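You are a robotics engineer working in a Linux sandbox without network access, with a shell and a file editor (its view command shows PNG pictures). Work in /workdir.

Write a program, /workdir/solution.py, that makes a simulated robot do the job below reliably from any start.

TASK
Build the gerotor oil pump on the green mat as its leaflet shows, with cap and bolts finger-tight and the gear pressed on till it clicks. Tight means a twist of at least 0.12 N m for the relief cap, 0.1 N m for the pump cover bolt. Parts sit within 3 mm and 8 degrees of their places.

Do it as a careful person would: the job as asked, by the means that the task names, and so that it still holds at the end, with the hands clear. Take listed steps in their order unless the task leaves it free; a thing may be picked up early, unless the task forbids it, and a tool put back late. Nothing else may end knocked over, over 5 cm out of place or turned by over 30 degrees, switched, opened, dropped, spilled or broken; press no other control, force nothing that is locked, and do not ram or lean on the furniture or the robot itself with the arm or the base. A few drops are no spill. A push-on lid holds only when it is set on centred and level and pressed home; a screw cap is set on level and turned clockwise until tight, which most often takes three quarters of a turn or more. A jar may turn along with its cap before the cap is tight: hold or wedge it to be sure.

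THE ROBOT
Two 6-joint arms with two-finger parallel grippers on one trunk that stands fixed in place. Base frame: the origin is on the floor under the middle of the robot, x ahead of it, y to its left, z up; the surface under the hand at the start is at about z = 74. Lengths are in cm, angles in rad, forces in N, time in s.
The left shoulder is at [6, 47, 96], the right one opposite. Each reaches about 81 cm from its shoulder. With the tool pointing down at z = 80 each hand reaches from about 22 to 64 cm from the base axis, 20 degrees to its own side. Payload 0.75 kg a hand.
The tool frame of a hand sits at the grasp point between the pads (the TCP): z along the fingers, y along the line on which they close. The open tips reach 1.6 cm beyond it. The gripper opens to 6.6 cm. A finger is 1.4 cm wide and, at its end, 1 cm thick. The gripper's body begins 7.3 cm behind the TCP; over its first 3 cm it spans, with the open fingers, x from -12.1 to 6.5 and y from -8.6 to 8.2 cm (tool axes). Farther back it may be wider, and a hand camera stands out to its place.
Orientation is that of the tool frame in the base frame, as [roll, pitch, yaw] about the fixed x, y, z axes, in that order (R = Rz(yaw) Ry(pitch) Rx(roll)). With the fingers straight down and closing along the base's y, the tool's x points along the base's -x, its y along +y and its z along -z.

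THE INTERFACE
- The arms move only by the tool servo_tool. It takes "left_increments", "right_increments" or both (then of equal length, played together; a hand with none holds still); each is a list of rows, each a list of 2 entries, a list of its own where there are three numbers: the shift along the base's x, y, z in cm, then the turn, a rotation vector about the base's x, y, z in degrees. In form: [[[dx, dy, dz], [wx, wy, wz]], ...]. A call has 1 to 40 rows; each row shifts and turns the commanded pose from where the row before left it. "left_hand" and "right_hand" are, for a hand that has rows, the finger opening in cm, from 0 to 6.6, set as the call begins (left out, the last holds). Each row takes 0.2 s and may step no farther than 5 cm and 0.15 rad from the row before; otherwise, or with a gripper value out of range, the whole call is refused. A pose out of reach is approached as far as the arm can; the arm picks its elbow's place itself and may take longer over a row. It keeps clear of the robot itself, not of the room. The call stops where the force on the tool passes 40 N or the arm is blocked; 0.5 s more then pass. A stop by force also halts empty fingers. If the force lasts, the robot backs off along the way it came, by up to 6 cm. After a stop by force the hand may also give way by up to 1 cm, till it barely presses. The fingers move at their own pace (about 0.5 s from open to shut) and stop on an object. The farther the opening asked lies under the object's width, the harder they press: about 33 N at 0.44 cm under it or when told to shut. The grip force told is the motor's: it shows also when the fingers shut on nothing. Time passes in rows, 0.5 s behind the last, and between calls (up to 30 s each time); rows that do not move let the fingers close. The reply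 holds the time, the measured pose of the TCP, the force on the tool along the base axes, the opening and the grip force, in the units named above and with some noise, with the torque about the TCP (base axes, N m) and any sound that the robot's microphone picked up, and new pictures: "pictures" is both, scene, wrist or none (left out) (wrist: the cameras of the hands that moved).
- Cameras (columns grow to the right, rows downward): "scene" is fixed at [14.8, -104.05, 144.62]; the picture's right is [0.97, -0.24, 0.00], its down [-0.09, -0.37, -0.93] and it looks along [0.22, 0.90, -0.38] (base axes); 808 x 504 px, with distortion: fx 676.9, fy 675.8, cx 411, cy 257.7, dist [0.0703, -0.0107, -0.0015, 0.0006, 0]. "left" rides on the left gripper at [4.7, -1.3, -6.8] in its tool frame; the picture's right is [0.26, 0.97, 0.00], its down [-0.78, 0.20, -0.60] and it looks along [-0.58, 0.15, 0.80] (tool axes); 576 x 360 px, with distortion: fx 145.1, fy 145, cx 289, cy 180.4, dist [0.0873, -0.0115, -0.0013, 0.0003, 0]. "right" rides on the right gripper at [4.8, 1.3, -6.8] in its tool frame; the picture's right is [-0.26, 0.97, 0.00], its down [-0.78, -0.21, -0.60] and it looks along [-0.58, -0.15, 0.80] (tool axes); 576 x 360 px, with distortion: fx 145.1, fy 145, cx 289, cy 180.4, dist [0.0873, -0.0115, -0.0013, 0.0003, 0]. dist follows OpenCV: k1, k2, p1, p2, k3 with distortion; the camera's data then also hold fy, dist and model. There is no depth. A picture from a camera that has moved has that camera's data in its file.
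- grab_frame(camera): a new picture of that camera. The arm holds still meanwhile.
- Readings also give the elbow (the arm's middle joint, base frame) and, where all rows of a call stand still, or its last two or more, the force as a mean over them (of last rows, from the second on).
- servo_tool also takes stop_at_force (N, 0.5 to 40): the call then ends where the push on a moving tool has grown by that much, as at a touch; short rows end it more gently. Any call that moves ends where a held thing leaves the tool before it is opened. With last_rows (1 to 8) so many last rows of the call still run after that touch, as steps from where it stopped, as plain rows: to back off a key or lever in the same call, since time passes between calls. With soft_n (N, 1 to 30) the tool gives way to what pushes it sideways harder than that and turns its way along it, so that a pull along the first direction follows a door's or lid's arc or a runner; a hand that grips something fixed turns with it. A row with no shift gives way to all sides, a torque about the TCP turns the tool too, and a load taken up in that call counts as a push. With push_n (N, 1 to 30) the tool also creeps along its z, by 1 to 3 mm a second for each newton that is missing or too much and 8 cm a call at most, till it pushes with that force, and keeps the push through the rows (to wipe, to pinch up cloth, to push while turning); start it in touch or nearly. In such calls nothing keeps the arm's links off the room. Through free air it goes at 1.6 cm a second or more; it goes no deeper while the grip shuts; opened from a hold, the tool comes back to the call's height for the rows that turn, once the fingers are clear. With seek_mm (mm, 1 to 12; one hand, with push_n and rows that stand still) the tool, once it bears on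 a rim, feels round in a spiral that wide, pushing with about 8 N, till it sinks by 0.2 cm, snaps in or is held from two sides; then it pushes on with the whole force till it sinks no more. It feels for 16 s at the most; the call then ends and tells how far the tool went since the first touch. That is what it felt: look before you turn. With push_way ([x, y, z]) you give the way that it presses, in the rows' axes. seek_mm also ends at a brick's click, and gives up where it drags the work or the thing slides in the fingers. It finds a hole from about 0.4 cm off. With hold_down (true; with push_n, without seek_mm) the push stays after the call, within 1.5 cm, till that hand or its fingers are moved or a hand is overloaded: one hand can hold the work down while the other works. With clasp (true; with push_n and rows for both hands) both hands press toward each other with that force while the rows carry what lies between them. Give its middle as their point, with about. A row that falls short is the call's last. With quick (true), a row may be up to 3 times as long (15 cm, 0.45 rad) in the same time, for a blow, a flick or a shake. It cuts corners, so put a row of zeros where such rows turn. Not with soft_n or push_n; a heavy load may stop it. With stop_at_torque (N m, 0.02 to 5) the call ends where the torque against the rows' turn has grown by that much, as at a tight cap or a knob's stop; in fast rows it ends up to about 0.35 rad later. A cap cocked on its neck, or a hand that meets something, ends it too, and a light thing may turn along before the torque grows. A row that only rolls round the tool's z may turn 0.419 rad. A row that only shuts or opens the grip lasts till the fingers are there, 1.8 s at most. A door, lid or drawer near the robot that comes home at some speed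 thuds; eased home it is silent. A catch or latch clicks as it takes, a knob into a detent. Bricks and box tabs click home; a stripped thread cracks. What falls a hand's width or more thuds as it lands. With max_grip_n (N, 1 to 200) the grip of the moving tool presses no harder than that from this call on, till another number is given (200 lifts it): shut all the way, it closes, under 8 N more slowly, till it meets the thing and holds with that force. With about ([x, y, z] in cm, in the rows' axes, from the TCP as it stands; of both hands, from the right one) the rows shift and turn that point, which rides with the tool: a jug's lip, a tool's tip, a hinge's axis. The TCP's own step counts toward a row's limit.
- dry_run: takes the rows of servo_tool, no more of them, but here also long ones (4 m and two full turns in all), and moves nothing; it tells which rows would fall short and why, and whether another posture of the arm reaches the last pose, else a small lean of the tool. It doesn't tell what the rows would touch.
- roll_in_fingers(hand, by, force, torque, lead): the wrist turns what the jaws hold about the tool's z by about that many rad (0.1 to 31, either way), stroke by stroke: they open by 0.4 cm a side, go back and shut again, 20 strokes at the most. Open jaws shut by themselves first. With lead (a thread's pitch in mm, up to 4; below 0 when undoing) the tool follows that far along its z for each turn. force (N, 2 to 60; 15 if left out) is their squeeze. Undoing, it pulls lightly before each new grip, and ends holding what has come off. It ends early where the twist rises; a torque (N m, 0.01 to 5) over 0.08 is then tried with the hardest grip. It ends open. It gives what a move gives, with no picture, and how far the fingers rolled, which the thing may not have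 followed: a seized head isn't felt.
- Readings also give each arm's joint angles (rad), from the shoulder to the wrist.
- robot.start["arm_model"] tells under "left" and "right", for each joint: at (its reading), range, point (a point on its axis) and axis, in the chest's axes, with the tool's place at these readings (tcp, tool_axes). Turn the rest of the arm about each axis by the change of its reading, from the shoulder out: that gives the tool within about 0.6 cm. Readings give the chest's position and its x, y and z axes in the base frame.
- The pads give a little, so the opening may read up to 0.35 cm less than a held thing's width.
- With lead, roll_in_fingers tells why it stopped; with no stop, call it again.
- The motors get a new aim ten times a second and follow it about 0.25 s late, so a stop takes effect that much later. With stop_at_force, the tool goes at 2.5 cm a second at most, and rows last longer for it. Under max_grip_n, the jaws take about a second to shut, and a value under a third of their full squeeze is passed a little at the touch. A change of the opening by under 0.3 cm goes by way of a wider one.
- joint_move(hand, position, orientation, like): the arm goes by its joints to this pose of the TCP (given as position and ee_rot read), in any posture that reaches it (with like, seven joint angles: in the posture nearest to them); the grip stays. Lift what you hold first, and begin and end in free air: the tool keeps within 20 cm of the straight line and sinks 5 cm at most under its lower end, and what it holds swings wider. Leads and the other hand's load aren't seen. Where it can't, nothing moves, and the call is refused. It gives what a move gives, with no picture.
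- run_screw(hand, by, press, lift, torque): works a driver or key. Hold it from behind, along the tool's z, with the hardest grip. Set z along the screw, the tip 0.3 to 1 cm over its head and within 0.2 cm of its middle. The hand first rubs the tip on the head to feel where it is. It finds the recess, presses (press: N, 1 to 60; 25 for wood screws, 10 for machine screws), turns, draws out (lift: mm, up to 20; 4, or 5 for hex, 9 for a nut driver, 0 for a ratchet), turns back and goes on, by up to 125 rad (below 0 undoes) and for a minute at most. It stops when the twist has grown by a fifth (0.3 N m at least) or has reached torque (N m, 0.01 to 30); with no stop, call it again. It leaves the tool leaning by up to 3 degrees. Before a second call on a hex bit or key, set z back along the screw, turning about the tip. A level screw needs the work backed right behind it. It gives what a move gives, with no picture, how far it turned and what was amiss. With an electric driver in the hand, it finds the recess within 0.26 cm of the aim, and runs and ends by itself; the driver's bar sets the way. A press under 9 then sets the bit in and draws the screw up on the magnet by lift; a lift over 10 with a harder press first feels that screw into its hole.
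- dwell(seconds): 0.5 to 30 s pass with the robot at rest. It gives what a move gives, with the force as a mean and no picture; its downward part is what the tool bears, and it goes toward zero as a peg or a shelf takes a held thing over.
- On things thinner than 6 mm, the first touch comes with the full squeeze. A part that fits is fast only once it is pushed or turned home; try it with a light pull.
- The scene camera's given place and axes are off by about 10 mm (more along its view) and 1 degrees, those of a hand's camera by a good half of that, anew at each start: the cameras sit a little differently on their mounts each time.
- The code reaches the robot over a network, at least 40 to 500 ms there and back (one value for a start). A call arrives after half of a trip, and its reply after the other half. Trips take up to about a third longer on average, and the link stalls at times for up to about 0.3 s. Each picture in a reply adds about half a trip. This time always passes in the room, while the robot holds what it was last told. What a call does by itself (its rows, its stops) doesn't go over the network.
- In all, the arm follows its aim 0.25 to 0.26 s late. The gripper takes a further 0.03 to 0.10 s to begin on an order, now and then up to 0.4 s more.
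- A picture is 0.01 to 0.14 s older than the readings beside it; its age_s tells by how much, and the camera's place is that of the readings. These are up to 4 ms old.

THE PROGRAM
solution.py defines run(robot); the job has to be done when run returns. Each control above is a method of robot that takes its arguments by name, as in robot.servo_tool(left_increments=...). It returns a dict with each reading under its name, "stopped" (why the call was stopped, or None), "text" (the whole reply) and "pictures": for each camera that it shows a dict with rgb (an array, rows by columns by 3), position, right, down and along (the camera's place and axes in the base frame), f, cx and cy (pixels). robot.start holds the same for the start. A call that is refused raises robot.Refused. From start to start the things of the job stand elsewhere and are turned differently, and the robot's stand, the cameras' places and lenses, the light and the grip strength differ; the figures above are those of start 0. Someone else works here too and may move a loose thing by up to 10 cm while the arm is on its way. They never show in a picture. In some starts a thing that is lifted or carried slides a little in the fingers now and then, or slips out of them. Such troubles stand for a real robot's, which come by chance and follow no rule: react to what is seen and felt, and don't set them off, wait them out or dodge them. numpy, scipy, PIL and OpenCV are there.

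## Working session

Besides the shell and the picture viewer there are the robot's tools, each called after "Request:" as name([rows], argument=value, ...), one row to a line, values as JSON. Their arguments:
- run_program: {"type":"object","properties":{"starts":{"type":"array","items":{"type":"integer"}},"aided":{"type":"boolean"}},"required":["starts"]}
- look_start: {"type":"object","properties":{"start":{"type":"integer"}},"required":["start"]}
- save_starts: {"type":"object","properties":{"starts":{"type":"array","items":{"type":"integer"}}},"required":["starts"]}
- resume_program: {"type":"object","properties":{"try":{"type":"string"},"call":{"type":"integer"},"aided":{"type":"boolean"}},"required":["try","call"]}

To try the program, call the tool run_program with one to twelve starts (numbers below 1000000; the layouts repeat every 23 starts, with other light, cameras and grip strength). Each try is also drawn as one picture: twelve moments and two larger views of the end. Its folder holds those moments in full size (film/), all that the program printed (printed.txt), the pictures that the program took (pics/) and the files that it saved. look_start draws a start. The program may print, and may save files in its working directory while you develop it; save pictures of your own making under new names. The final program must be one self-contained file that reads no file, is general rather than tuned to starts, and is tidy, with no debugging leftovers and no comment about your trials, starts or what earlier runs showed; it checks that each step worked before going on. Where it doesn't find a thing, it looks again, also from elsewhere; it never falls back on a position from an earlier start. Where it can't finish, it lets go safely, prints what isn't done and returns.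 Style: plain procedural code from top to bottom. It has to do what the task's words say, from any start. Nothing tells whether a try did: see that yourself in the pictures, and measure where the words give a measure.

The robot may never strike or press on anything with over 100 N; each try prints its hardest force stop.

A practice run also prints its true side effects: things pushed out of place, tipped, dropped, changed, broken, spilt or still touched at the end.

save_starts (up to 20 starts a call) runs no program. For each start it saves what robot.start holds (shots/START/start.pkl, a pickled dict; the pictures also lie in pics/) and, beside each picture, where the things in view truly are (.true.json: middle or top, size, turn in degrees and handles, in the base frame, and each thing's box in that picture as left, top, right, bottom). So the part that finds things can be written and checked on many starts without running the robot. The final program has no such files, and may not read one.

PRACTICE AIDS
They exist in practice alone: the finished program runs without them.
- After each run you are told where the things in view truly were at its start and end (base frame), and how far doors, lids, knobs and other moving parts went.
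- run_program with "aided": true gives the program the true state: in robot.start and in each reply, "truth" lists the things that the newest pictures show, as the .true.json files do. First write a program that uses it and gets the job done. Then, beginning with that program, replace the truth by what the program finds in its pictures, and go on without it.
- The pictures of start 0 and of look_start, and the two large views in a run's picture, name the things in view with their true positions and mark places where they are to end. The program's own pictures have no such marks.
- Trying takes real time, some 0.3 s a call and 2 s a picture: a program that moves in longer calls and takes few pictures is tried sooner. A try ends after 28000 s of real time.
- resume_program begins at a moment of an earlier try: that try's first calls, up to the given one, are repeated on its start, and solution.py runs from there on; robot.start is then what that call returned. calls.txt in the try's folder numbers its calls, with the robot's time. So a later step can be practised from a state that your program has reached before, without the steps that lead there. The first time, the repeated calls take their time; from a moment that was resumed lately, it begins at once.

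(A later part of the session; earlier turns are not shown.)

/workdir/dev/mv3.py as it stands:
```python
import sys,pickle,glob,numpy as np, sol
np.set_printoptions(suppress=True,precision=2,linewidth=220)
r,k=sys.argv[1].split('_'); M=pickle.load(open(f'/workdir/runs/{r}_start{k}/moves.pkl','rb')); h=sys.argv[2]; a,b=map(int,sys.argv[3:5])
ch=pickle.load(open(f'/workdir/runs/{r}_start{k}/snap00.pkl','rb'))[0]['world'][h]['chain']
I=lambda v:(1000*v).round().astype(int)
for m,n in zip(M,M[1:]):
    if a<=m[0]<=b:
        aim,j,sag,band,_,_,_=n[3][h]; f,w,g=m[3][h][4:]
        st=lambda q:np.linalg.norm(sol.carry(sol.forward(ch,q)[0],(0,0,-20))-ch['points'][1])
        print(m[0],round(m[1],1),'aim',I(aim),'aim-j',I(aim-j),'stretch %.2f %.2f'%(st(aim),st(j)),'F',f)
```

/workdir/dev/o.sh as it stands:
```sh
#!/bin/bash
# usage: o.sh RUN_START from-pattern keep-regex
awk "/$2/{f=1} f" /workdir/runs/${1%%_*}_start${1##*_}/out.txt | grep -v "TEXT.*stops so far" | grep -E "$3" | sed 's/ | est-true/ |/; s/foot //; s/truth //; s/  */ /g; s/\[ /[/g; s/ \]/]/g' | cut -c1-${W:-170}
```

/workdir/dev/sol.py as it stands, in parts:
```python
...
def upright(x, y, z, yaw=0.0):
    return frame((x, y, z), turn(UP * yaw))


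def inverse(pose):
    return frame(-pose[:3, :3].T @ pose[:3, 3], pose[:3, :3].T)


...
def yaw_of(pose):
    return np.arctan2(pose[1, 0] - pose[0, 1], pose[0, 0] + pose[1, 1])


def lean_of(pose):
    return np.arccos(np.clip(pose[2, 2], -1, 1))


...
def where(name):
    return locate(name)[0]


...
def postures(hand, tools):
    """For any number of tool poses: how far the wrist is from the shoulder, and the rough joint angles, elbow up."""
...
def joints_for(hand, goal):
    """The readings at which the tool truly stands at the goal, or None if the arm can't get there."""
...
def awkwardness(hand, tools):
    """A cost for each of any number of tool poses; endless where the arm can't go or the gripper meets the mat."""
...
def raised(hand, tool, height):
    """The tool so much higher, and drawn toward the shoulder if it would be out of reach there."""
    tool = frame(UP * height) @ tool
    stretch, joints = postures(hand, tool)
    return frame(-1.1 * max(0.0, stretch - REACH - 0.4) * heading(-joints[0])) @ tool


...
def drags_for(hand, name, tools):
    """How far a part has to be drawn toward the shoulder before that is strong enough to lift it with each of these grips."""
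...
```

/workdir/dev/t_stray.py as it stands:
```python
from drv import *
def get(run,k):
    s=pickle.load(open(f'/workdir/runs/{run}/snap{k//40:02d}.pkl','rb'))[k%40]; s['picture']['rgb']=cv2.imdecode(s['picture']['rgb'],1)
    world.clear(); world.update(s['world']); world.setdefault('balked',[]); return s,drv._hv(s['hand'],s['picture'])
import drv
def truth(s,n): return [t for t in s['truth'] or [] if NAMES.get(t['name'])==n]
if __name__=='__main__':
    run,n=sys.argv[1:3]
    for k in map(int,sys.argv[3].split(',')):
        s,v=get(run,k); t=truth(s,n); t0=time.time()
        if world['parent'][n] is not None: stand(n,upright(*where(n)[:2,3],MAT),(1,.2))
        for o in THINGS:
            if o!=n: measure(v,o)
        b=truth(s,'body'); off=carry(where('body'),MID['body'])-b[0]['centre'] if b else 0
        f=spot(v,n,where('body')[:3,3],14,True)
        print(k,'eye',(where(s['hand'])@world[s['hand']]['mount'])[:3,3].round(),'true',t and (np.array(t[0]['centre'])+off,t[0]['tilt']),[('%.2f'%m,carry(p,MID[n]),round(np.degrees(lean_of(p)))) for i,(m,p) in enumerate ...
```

View /workdir/v/a.png

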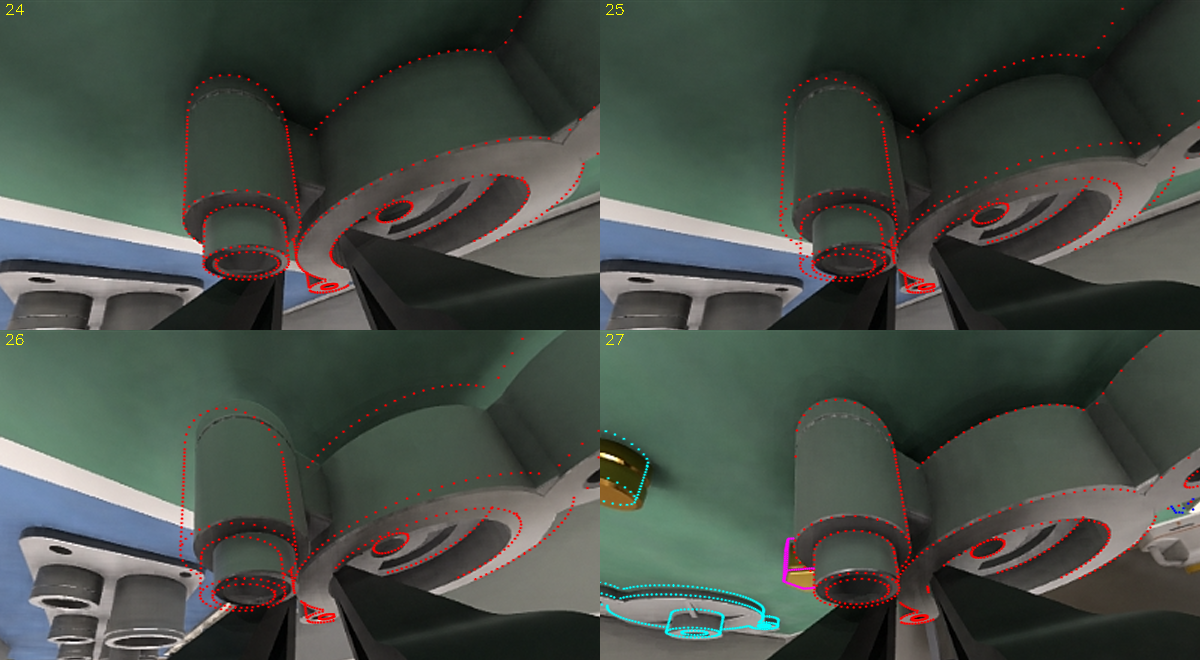

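View /workdir/runs/030_start940/film.png

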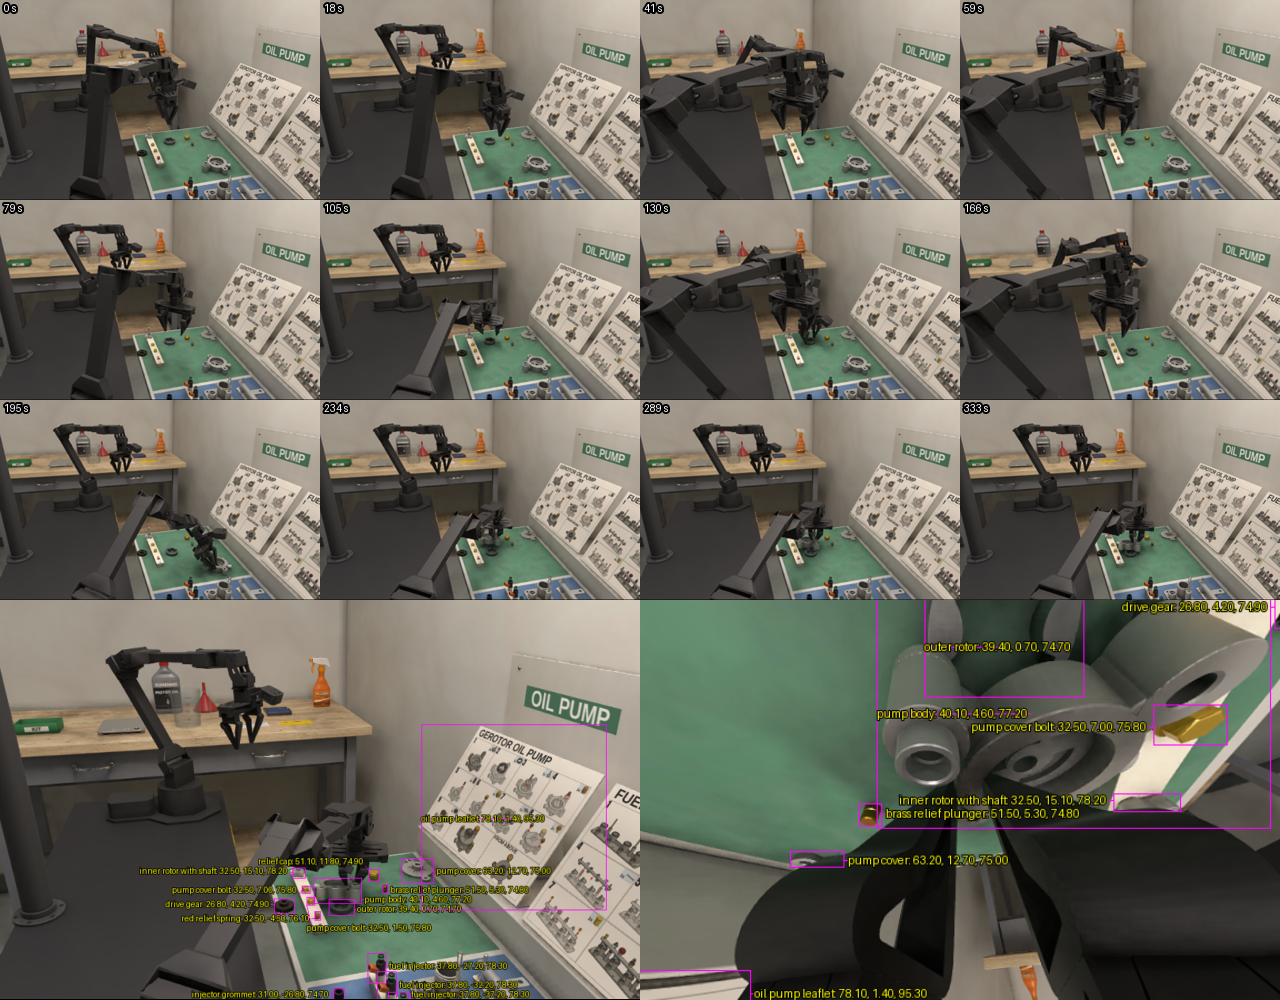

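```bash
cd /workdir/dev; export OMP_NUM_THREADS=1 OPENBLAS_NUM_THREADS=1; grep -E "body \[" ../runs/030_start940/out.txt | tail -3 | cut -c1-150; python3 - <<'EOF'
from t_stray import *
s,v=get('030_start940',27); world.update(s['after']); h='right'
P=where('body'); print(P[:3,3],np.degrees(lean_of(P)),truth(s,'body'))
for z in (2,1,0,-.3):
    g=raised(h,upright(42.3,12.1,MAT,yaw_of(P))@inverse(world['pose']['body']),z); print(z,joints_for(h,g),postures(h,g)[1][1],awkwardness(h,g),drags_for(h,'body',g))
print(world[h]['error'],world[h]['sag'],world[h]['band'])
EOF
cd ..; W=170 dev/o.sh 030_936 "fit outer" "^#|Trouble|lowered|TEXT|STOP|in hand|(body|outer rotor) \[.*yaw" | head -48
```

```text
# put right body [42.3 12.1 74. ]t0 @119
   in hand body [1.05 3.3  3.26] axis [-0.54  0.   -0.84] w 1.4
   truth body [42.6, 11.7, 77.7] yaw -150.0 tilt 0 foot [75.6, 79.8] | est-true [ 0.11 -0.64  0.22] yaw -0.7 lean 0.3 
[42.27 11.92 75.88] 0.20423122954444436 [{'name': 'pump body', 'centre': [42.6, 11.7, 77.7], 'size': [12.0, 12.2, 4.1], 'yaw': -150.0, 'tilt': 0, 'foot_top_z': [75.6, 79.8]}]
2 [-0.91  1.19  0.55 -0.35  0.84  0.51] 1.1682230207723117 inf 8.530540457430458
1 [-0.91  1.21  0.55 -0.35  0.83  0.52] 1.1856134267859457 inf 8.580031440428886
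0 None 1.2032702024430406 inf 8.616300293922794
-0.3 None 1.2082392994764102 inf 8.620459589972533
[-0.    0.   -0.    0.08  0.04  0.  ] [ 0.   -0.04 -0.01 -0.01 -0.01 -0.  ] [0.   0.03 0.01 0.   0.   0.  ]
# fit outer rotor @78
# inspect outer rotor @78
 outer rotor [43.5, 9.7, 74.7] yaw -19.0 tilt 0 [74.0, 75.4] | [0.33 -0.45 0.01] yaw 71.5 lean 0.0 
# pick left outer rotor [-0. -0. 2.5]t7 @82
 lowered -0.20 miss [0.12 -0.08] p -0.0
 lowered 0.08 miss [-0.04 0.13] p 0.1
 in hand outer rotor [0.46 -0.04 2.5] axis [-0.15 0. -0.99] w 5.47
 outer rotor [43.6, 9.5, 78.5] yaw -19.0 tilt 1 [77.7, 79.2] | [0.32 -0.53 0.02] yaw 71.6 lean 0.4 
 in hand outer rotor [0.46 -0.04 2.5] axis [-0.15 0. -0.99] w 5.47
 outer rotor [43.6, 9.5, 78.5] yaw -19.0 tilt 1 [77.7, 79.2] | [0.32 -0.53 0.02] yaw 71.6 lean 0.4 
# put left outer rotor [41.3 -1.2 74.]t0 @113
 in hand outer rotor [0.46 -0.04 2.49] axis [-0.16 0.01 -0.99] w 5.47
 outer rotor [41.1, -0.9, 76.7] yaw -42.0 tilt 1 [76.0, 77.4] | [0.17 -0.37 0.09] yaw 71.9 lean 0.1 
 lowered 0.36 miss [-0.02 0.13] p 4.7
 outer rotor [41.1, -0.9, 74.7] yaw -42.0 tilt 0 [74.0, 75.4] | [0.27 -0.45 -0.01] yaw 71.5 lean 0.0 
# inspect outer rotor @129
 outer rotor [41.1, -0.9, 74.7] yaw -42.0 tilt 0 [74.0, 75.4] | [0.28 -0.46 -0.01] yaw 71.5 lean 0.0 
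# pick right outer rotor [0.2 0.1 2.5]t0 @132
 lowered -0.17 miss [0.14 0.22] p 0.0
 lowered 0.11 miss [0.03 -0.05] p -0.0
 in hand outer rotor [-0.07 -0.02 2.03] axis [0.02 0. -1.] w 5.48
 outer rotor [40.9, -1.2, 78.0] yaw -42.0 tilt 1 [77.3, 78.8] | [0.23 -0.47 0.15] yaw 71.5 lean 0.6 
 in hand outer rotor [-0.07 -0.02 2.03] axis [0.02 0. -1.] w 5.48
 outer rotor [40.9, -1.2, 78.0] yaw -42.0 tilt 1 [77.3, 78.8] | [0.23 -0.47 0.15] yaw 71.5 lean 0.6 
# insert outer rotor @154
 in hand outer rotor [-0.05 -0.02 2.02] axis [0.02 0. -1.] w 5.48
 outer rotor [43.0, -11.8, 79.6] yaw -61.0 tilt 1 [78.9, 80.3] | [0.19 -0.47 0.06] yaw 71.3 lean 0.1 
 lowered 0.33 miss [-0. -0.05] p 5.5
 in hand outer rotor [-0.05 -0.02 2.01] axis [0.01 0. -1.] w 5.48
 outer rotor [43.0, -11.9, 78.0] yaw -61.0 tilt 1 [77.3, 78.7] | [0.27 -0.5 0.12] yaw 71.4 lean 0.1 
 lowered 0.38 miss [-0.09 -0.14] p 4.1
 in hand outer rotor [-0.03 -0.02 1.95] axis [0.02 0. -1.] w 5.48
 outer rotor [43.5, -11.6, 77.9] yaw -62.0 tilt 5 [76.9, 78.8] | [0.16 -0.58 0.14] yaw 72.1 lean 0.6 
 lowered 0.37 miss [-0.1 -0.09] p 5.8
 in hand outer rotor [-0.04 -0.02 1.95] axis [0.04 0. -1.] w 5.48
 outer rotor [43.3, -11.7, 78.1] yaw -61.0 tilt 3 [77.2, 78.9] | [0.25 -0.55 0.1] yaw 71.4 lean 0.7 
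 lowered 0.39 miss [-0.06 -0.12] p 4.9
 in hand outer rotor [-0.02 -0.03 1.88] axis [0.05 0. -1.] w 5.48
 outer rotor [43.4, -12.0, 77.9] yaw -62.0 tilt 7 [76.9, 79.0] | [0.19 -0.58 0.17] yaw 71.9 lean 0.7 
 lowered 0.47 miss [-0.21 -0.03] p 4.5
 in hand outer rotor [-0.02 -0.02 1.89] axis [0.07 0. -1.] w 5.48
 outer rotor [43.1, -11.7, 77.7] yaw -62.0 tilt 5 [76.8, 78.7] | [0.2 -0.6 0.21] yaw 72.2 lean 0.5 
Trouble: the outer rotor did not go in @227
# back_off @227
# set_down right outer rotor @231
# put right outer rotor [41.3 -1.2 74.]t0 @231
 in hand outer rotor [-0.04 -0.03 1.9] axis [0.08 0. -1.] w 5.48
 outer rotor [41.2, -0.9, 75.8] yaw 48.0 tilt 5 [74.8, 76.8] | [0.3 -0.54 0.24] yaw 71.8 lean 0.7 
```

```bash
cd /workdir/dev; export OMP_NUM_THREADS=1 OPENBLAS_NUM_THREADS=1; python3 mv3.py 030_936 right 144 154 | cut -c1-130; cd ..; W=170 dev/o.sh 030_939 "fit outer" "^#|Trouble|lowered|TEXT|STOP|in hand|(outer rotor) \[.*yaw" | awk '/Trouble/{print;exit}{print}' | tail -26; grep -h -A1 "# insert outer" runs/0{26,30}_*/out.txt >/dev/null; for f in runs/0{24,25,26,30}_*/out.txt; do awk '/# insert outer/{f=1} f&&/in hand/{z=$0; sub(/.*rotor \[/,"",z); sub(/\].*/,"",z); n=split(z,a," "); printf "%s:",a[n]; g=1} g&&/lowered/{printf "%s ",$2; f=0;g=0}' $f; done; echo
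```

```text
144 272.9 aim [-899 1048  793  -65 1275  161] aim-j [  2 -24   5  -1  -8   4] stretch 57.90 57.95 F [-13.6, -16.0, 0.1]
145 274.2 aim [-901 1048  749  -65 1321  161] aim-j [  0 -24  -1  -1  -1   5] stretch 58.27 58.26 F [-5.0, -6.0, 0.8]
146 275.5 aim [-901 1071  749  -65 1306  161] aim-j [ -1 -11   6   0  -9   1] stretch 58.27 58.32 F [0.7, 0.8, 5.0]
147 276.9 aim [-901 1080  749  -65 1303  157] aim-j [  0 -10   2   1  -4  -1] stretch 58.27 58.29 F [-4.1, -5.7, 3.7]
148 278.2 aim [-900 1065  752  -66 1303  162] aim-j [  1 -28   5   0  -7   1] stretch 58.25 58.29 F [7.7, 8.9, 0.3]
149 279.4 aim [-900 1065  752  -66 1303  162] aim-j [  1 -25 -13  -2   6   2] stretch 58.25 58.14 F [-4.2, -4.5, -1.8]
150 281.5 aim [-900 1065  752  -66 1303  162] aim-j [  1 -27  -9   0   2   3] stretch 58.25 58.17 F [9.1, 12.1, -0.3]
151 282.6 aim [-900 1065  752  -66 1303  162] aim-j [  1 -26 -11   0   3   3] stretch 58.25 58.16 F [8.8, 10.1, 0.3]
152 284.4 aim [-900 1024  751  -66 1324  161] aim-j [  0 -64   4   2  -6   1] stretch 58.26 58.29 F [-2.8, -4.3, -7.0]
153 286.3 aim [-901  973  762  -64 1362  160] aim-j [ -1 -61  -1   3  -5   0] stretch 58.17 58.15 F [3.2, 3.4, -7.8]
154 287.4 aim [-901  973  762  -64 1362  160] aim-j [ -1 -58  -4   3  -3   0] stretch 58.17 58.14 F [3.9, 4.3, -6.8]
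 outer rotor [54.4, 18.4, 74.7] yaw -113.0 tilt 0 [74.0, 75.4] | [-0.19 -0.11 -0.01] yaw 143.5 lean 0.0 
# pick left outer rotor [0.1 -0.2 2.5]t0 @192
 lowered 0.03 miss [-0.05 0.07] p -0.0
 in hand outer rotor [0.13 0.01 2.24] axis [-0.02 0. -1.] w 5.51
 outer rotor [54.3, 18.1, 78.5] yaw -114.0 tilt 1 [77.7, 79.2] | [-0.19 -0.12 0.01] yaw 144.3 lean 0.5 
 in hand outer rotor [0.13 0.01 2.24] axis [-0.02 0. -1.] w 5.51
 outer rotor [54.3, 18.1, 78.5] yaw -114.0 tilt 1 [77.7, 79.2] | [-0.19 -0.12 0.01] yaw 144.3 lean 0.5 
# insert outer rotor @208
 in hand outer rotor [0.14 0.01 2.23] axis [-0.02 0. -1.] w 5.51
 outer rotor [44.2, 10.6, 80.1] yaw -124.0 tilt 1 [79.4, 80.8] | [-0.26 -0.09 0.02] yaw 144.1 lean 0.4 
 lowered 0.35 miss [-0.1 0.05] p 4.0
 in hand outer rotor [0.07 0. 2.22] axis [0.07 0. -1.] w 5.51
 outer rotor [43.9, 11.0, 77.8] yaw -123.0 tilt 6 [76.8, 78.8] | [-0.29 -0.1 0.12] yaw 143.4 lean 4.7 
 lowered 0.25 miss [-0.07 0.07] p 4.9
 in hand outer rotor [0.04 -0. 2.21] axis [0.15 0. -0.99] w 5.51
 outer rotor [44.1, 10.9, 77.3] yaw -124.0 tilt 6 [76.4, 78.3] | [-0.28 -0.1 0.18] yaw 144.5 lean 4.0 
 lowered 0.30 miss [-0.03 0.02] p 5.3
 in hand outer rotor [0.06 -0. 2.18] axis [0.16 0. -0.99] w 5.52
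 outer rotor [44.4, 11.0, 78.0] yaw -124.0 tilt 6 [77.1, 79.0] | [-0.35 -0.11 0.22] yaw 144.8 lean 0.9 
 lowered 0.32 miss [-0.05 0.12] p 5.7
 in hand outer rotor [0.05 -0. 2.18] axis [0.17 -0. -0.98] w 5.52
 outer rotor [44.5, 10.5, 78.4] yaw -124.0 tilt 5 [77.4, 79.3] | [-0.36 -0.03 0.11] yaw 144.5 lean 1.1 
 lowered 0.33 miss [-0.16 -0.02] p 4.5
 in hand outer rotor [0.06 -0.01 2.17] axis [0.19 0. -0.98] w 5.52
 outer rotor [44.0, 10.7, 77.9] yaw -124.0 tilt 7 [76.8, 78.9] | [-0.33 -0.08 0.13] yaw 144.3 lean 0.6 
Trouble: the outer rotor did not go in @274
1.85:0.46 2.44:-0.10 2.39:0.01 2.49:-0.03 2.52:-0.10 2.35:0.11 2.26:0.02 2.46:-0.08 2.11:0.15 2.36:0.04 2.45:0.10 2.04:0.38 2.1:0.29 1.96:0.42 2.41:0.11 2.5:0.06 2.66:-0.02 2.33:-0.02 2.43:0.07 2.59:0.07 2.28:0.06 2.39:0.05 2.37:0.05 2.34:0.01 2.31:0.62 2.49:-0.13 2.48:-0.03 2.33:-0.02 2.57:0.08 2.44:0.26 2.38:-0.04 2.49:0.32 2.38:0.01 2.33:-0.02 2.53:-0.14 2.36:0.07 2.54:0.11 2.02:0.33 2.55:-0.14 2.43:0.09 2.23:0.35 2.61:-0.02 
```

```bash
cd /workdir; ls; ls src dev; wc -l src/*.py
```

```text
build.py
dev
old
pics
runs
shots
solution.py
src
start0
tools_show.py
v
dev:
__pycache__
c_aim.py
c_aim2.py
c_aim3.py
c_all.py
c_all.txt
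c_all2.py
c_body.py
c_finger.py
c_fric.py
c_kin.py
c_shapes.py
calib.py
cams.pkl
dbg.py
drv.py
ed.py
ex.py
fric.pkl
geo.py
jumps.py
lay.py
lint.py
mock.py
mock.sh
models0.py
mounts.pkl
mv.py
mv2.py
mv3.py
mv4.py
o.sh
p1_geom.py
p2_shape.py
p3_fit.py
p4_arm.py
par.pkl
plot.py
probe_lib.py
probe_tw.py
show.py
sol.py
sol_020.py
st_ecc.py
st_fr.py
st_ins.py
st_pick.py
st_tw.py
sv.py
sv2.py
sv3.py
sv4.py
sv5.py
sv6.py
t1.py
t2.py
t3.py
t4.py
t5.py
t_10.py
t_arm.py
t_blur.py
t_chk.py
t_flat.py
t_force.py
t_grid.py
t_hold.py
t_inhand.py
t_lay.py
t_lean.py
t_load.py
t_loose.py
t_noise.py
t_or.py
t_or2.py
t_pb.py
t_post.py
t_post2.py
t_pump.py
t_rack.py
t_refit.py
t_rel.py
t_sag.py
t_seat.py
t_seat2.py
t_sharp.py
t_stray.py
t_tight.py
t_wall.py
t_why.py
t_why2.py
t_z.py
tracer.py
view.py

src:
s1_geom.py
s2_shape.py
s3_parts.py
s4_fit.py
s5_world.py
s6_move.py
s7_plan.py
s8_find.py
s9_job.py
s9z_run.py
    81 src/s1_geom.py
   124 src/s2_shape.py
    92 src/s3_parts.py
   175 src/s4_fit.py
   220 src/s5_world.py
   206 src/s6_move.py
   371 src/s7_plan.py
   383 src/s8_find.py
   249 src/s9_job.py
   295 src/s9z_run.py
  2196 total
```

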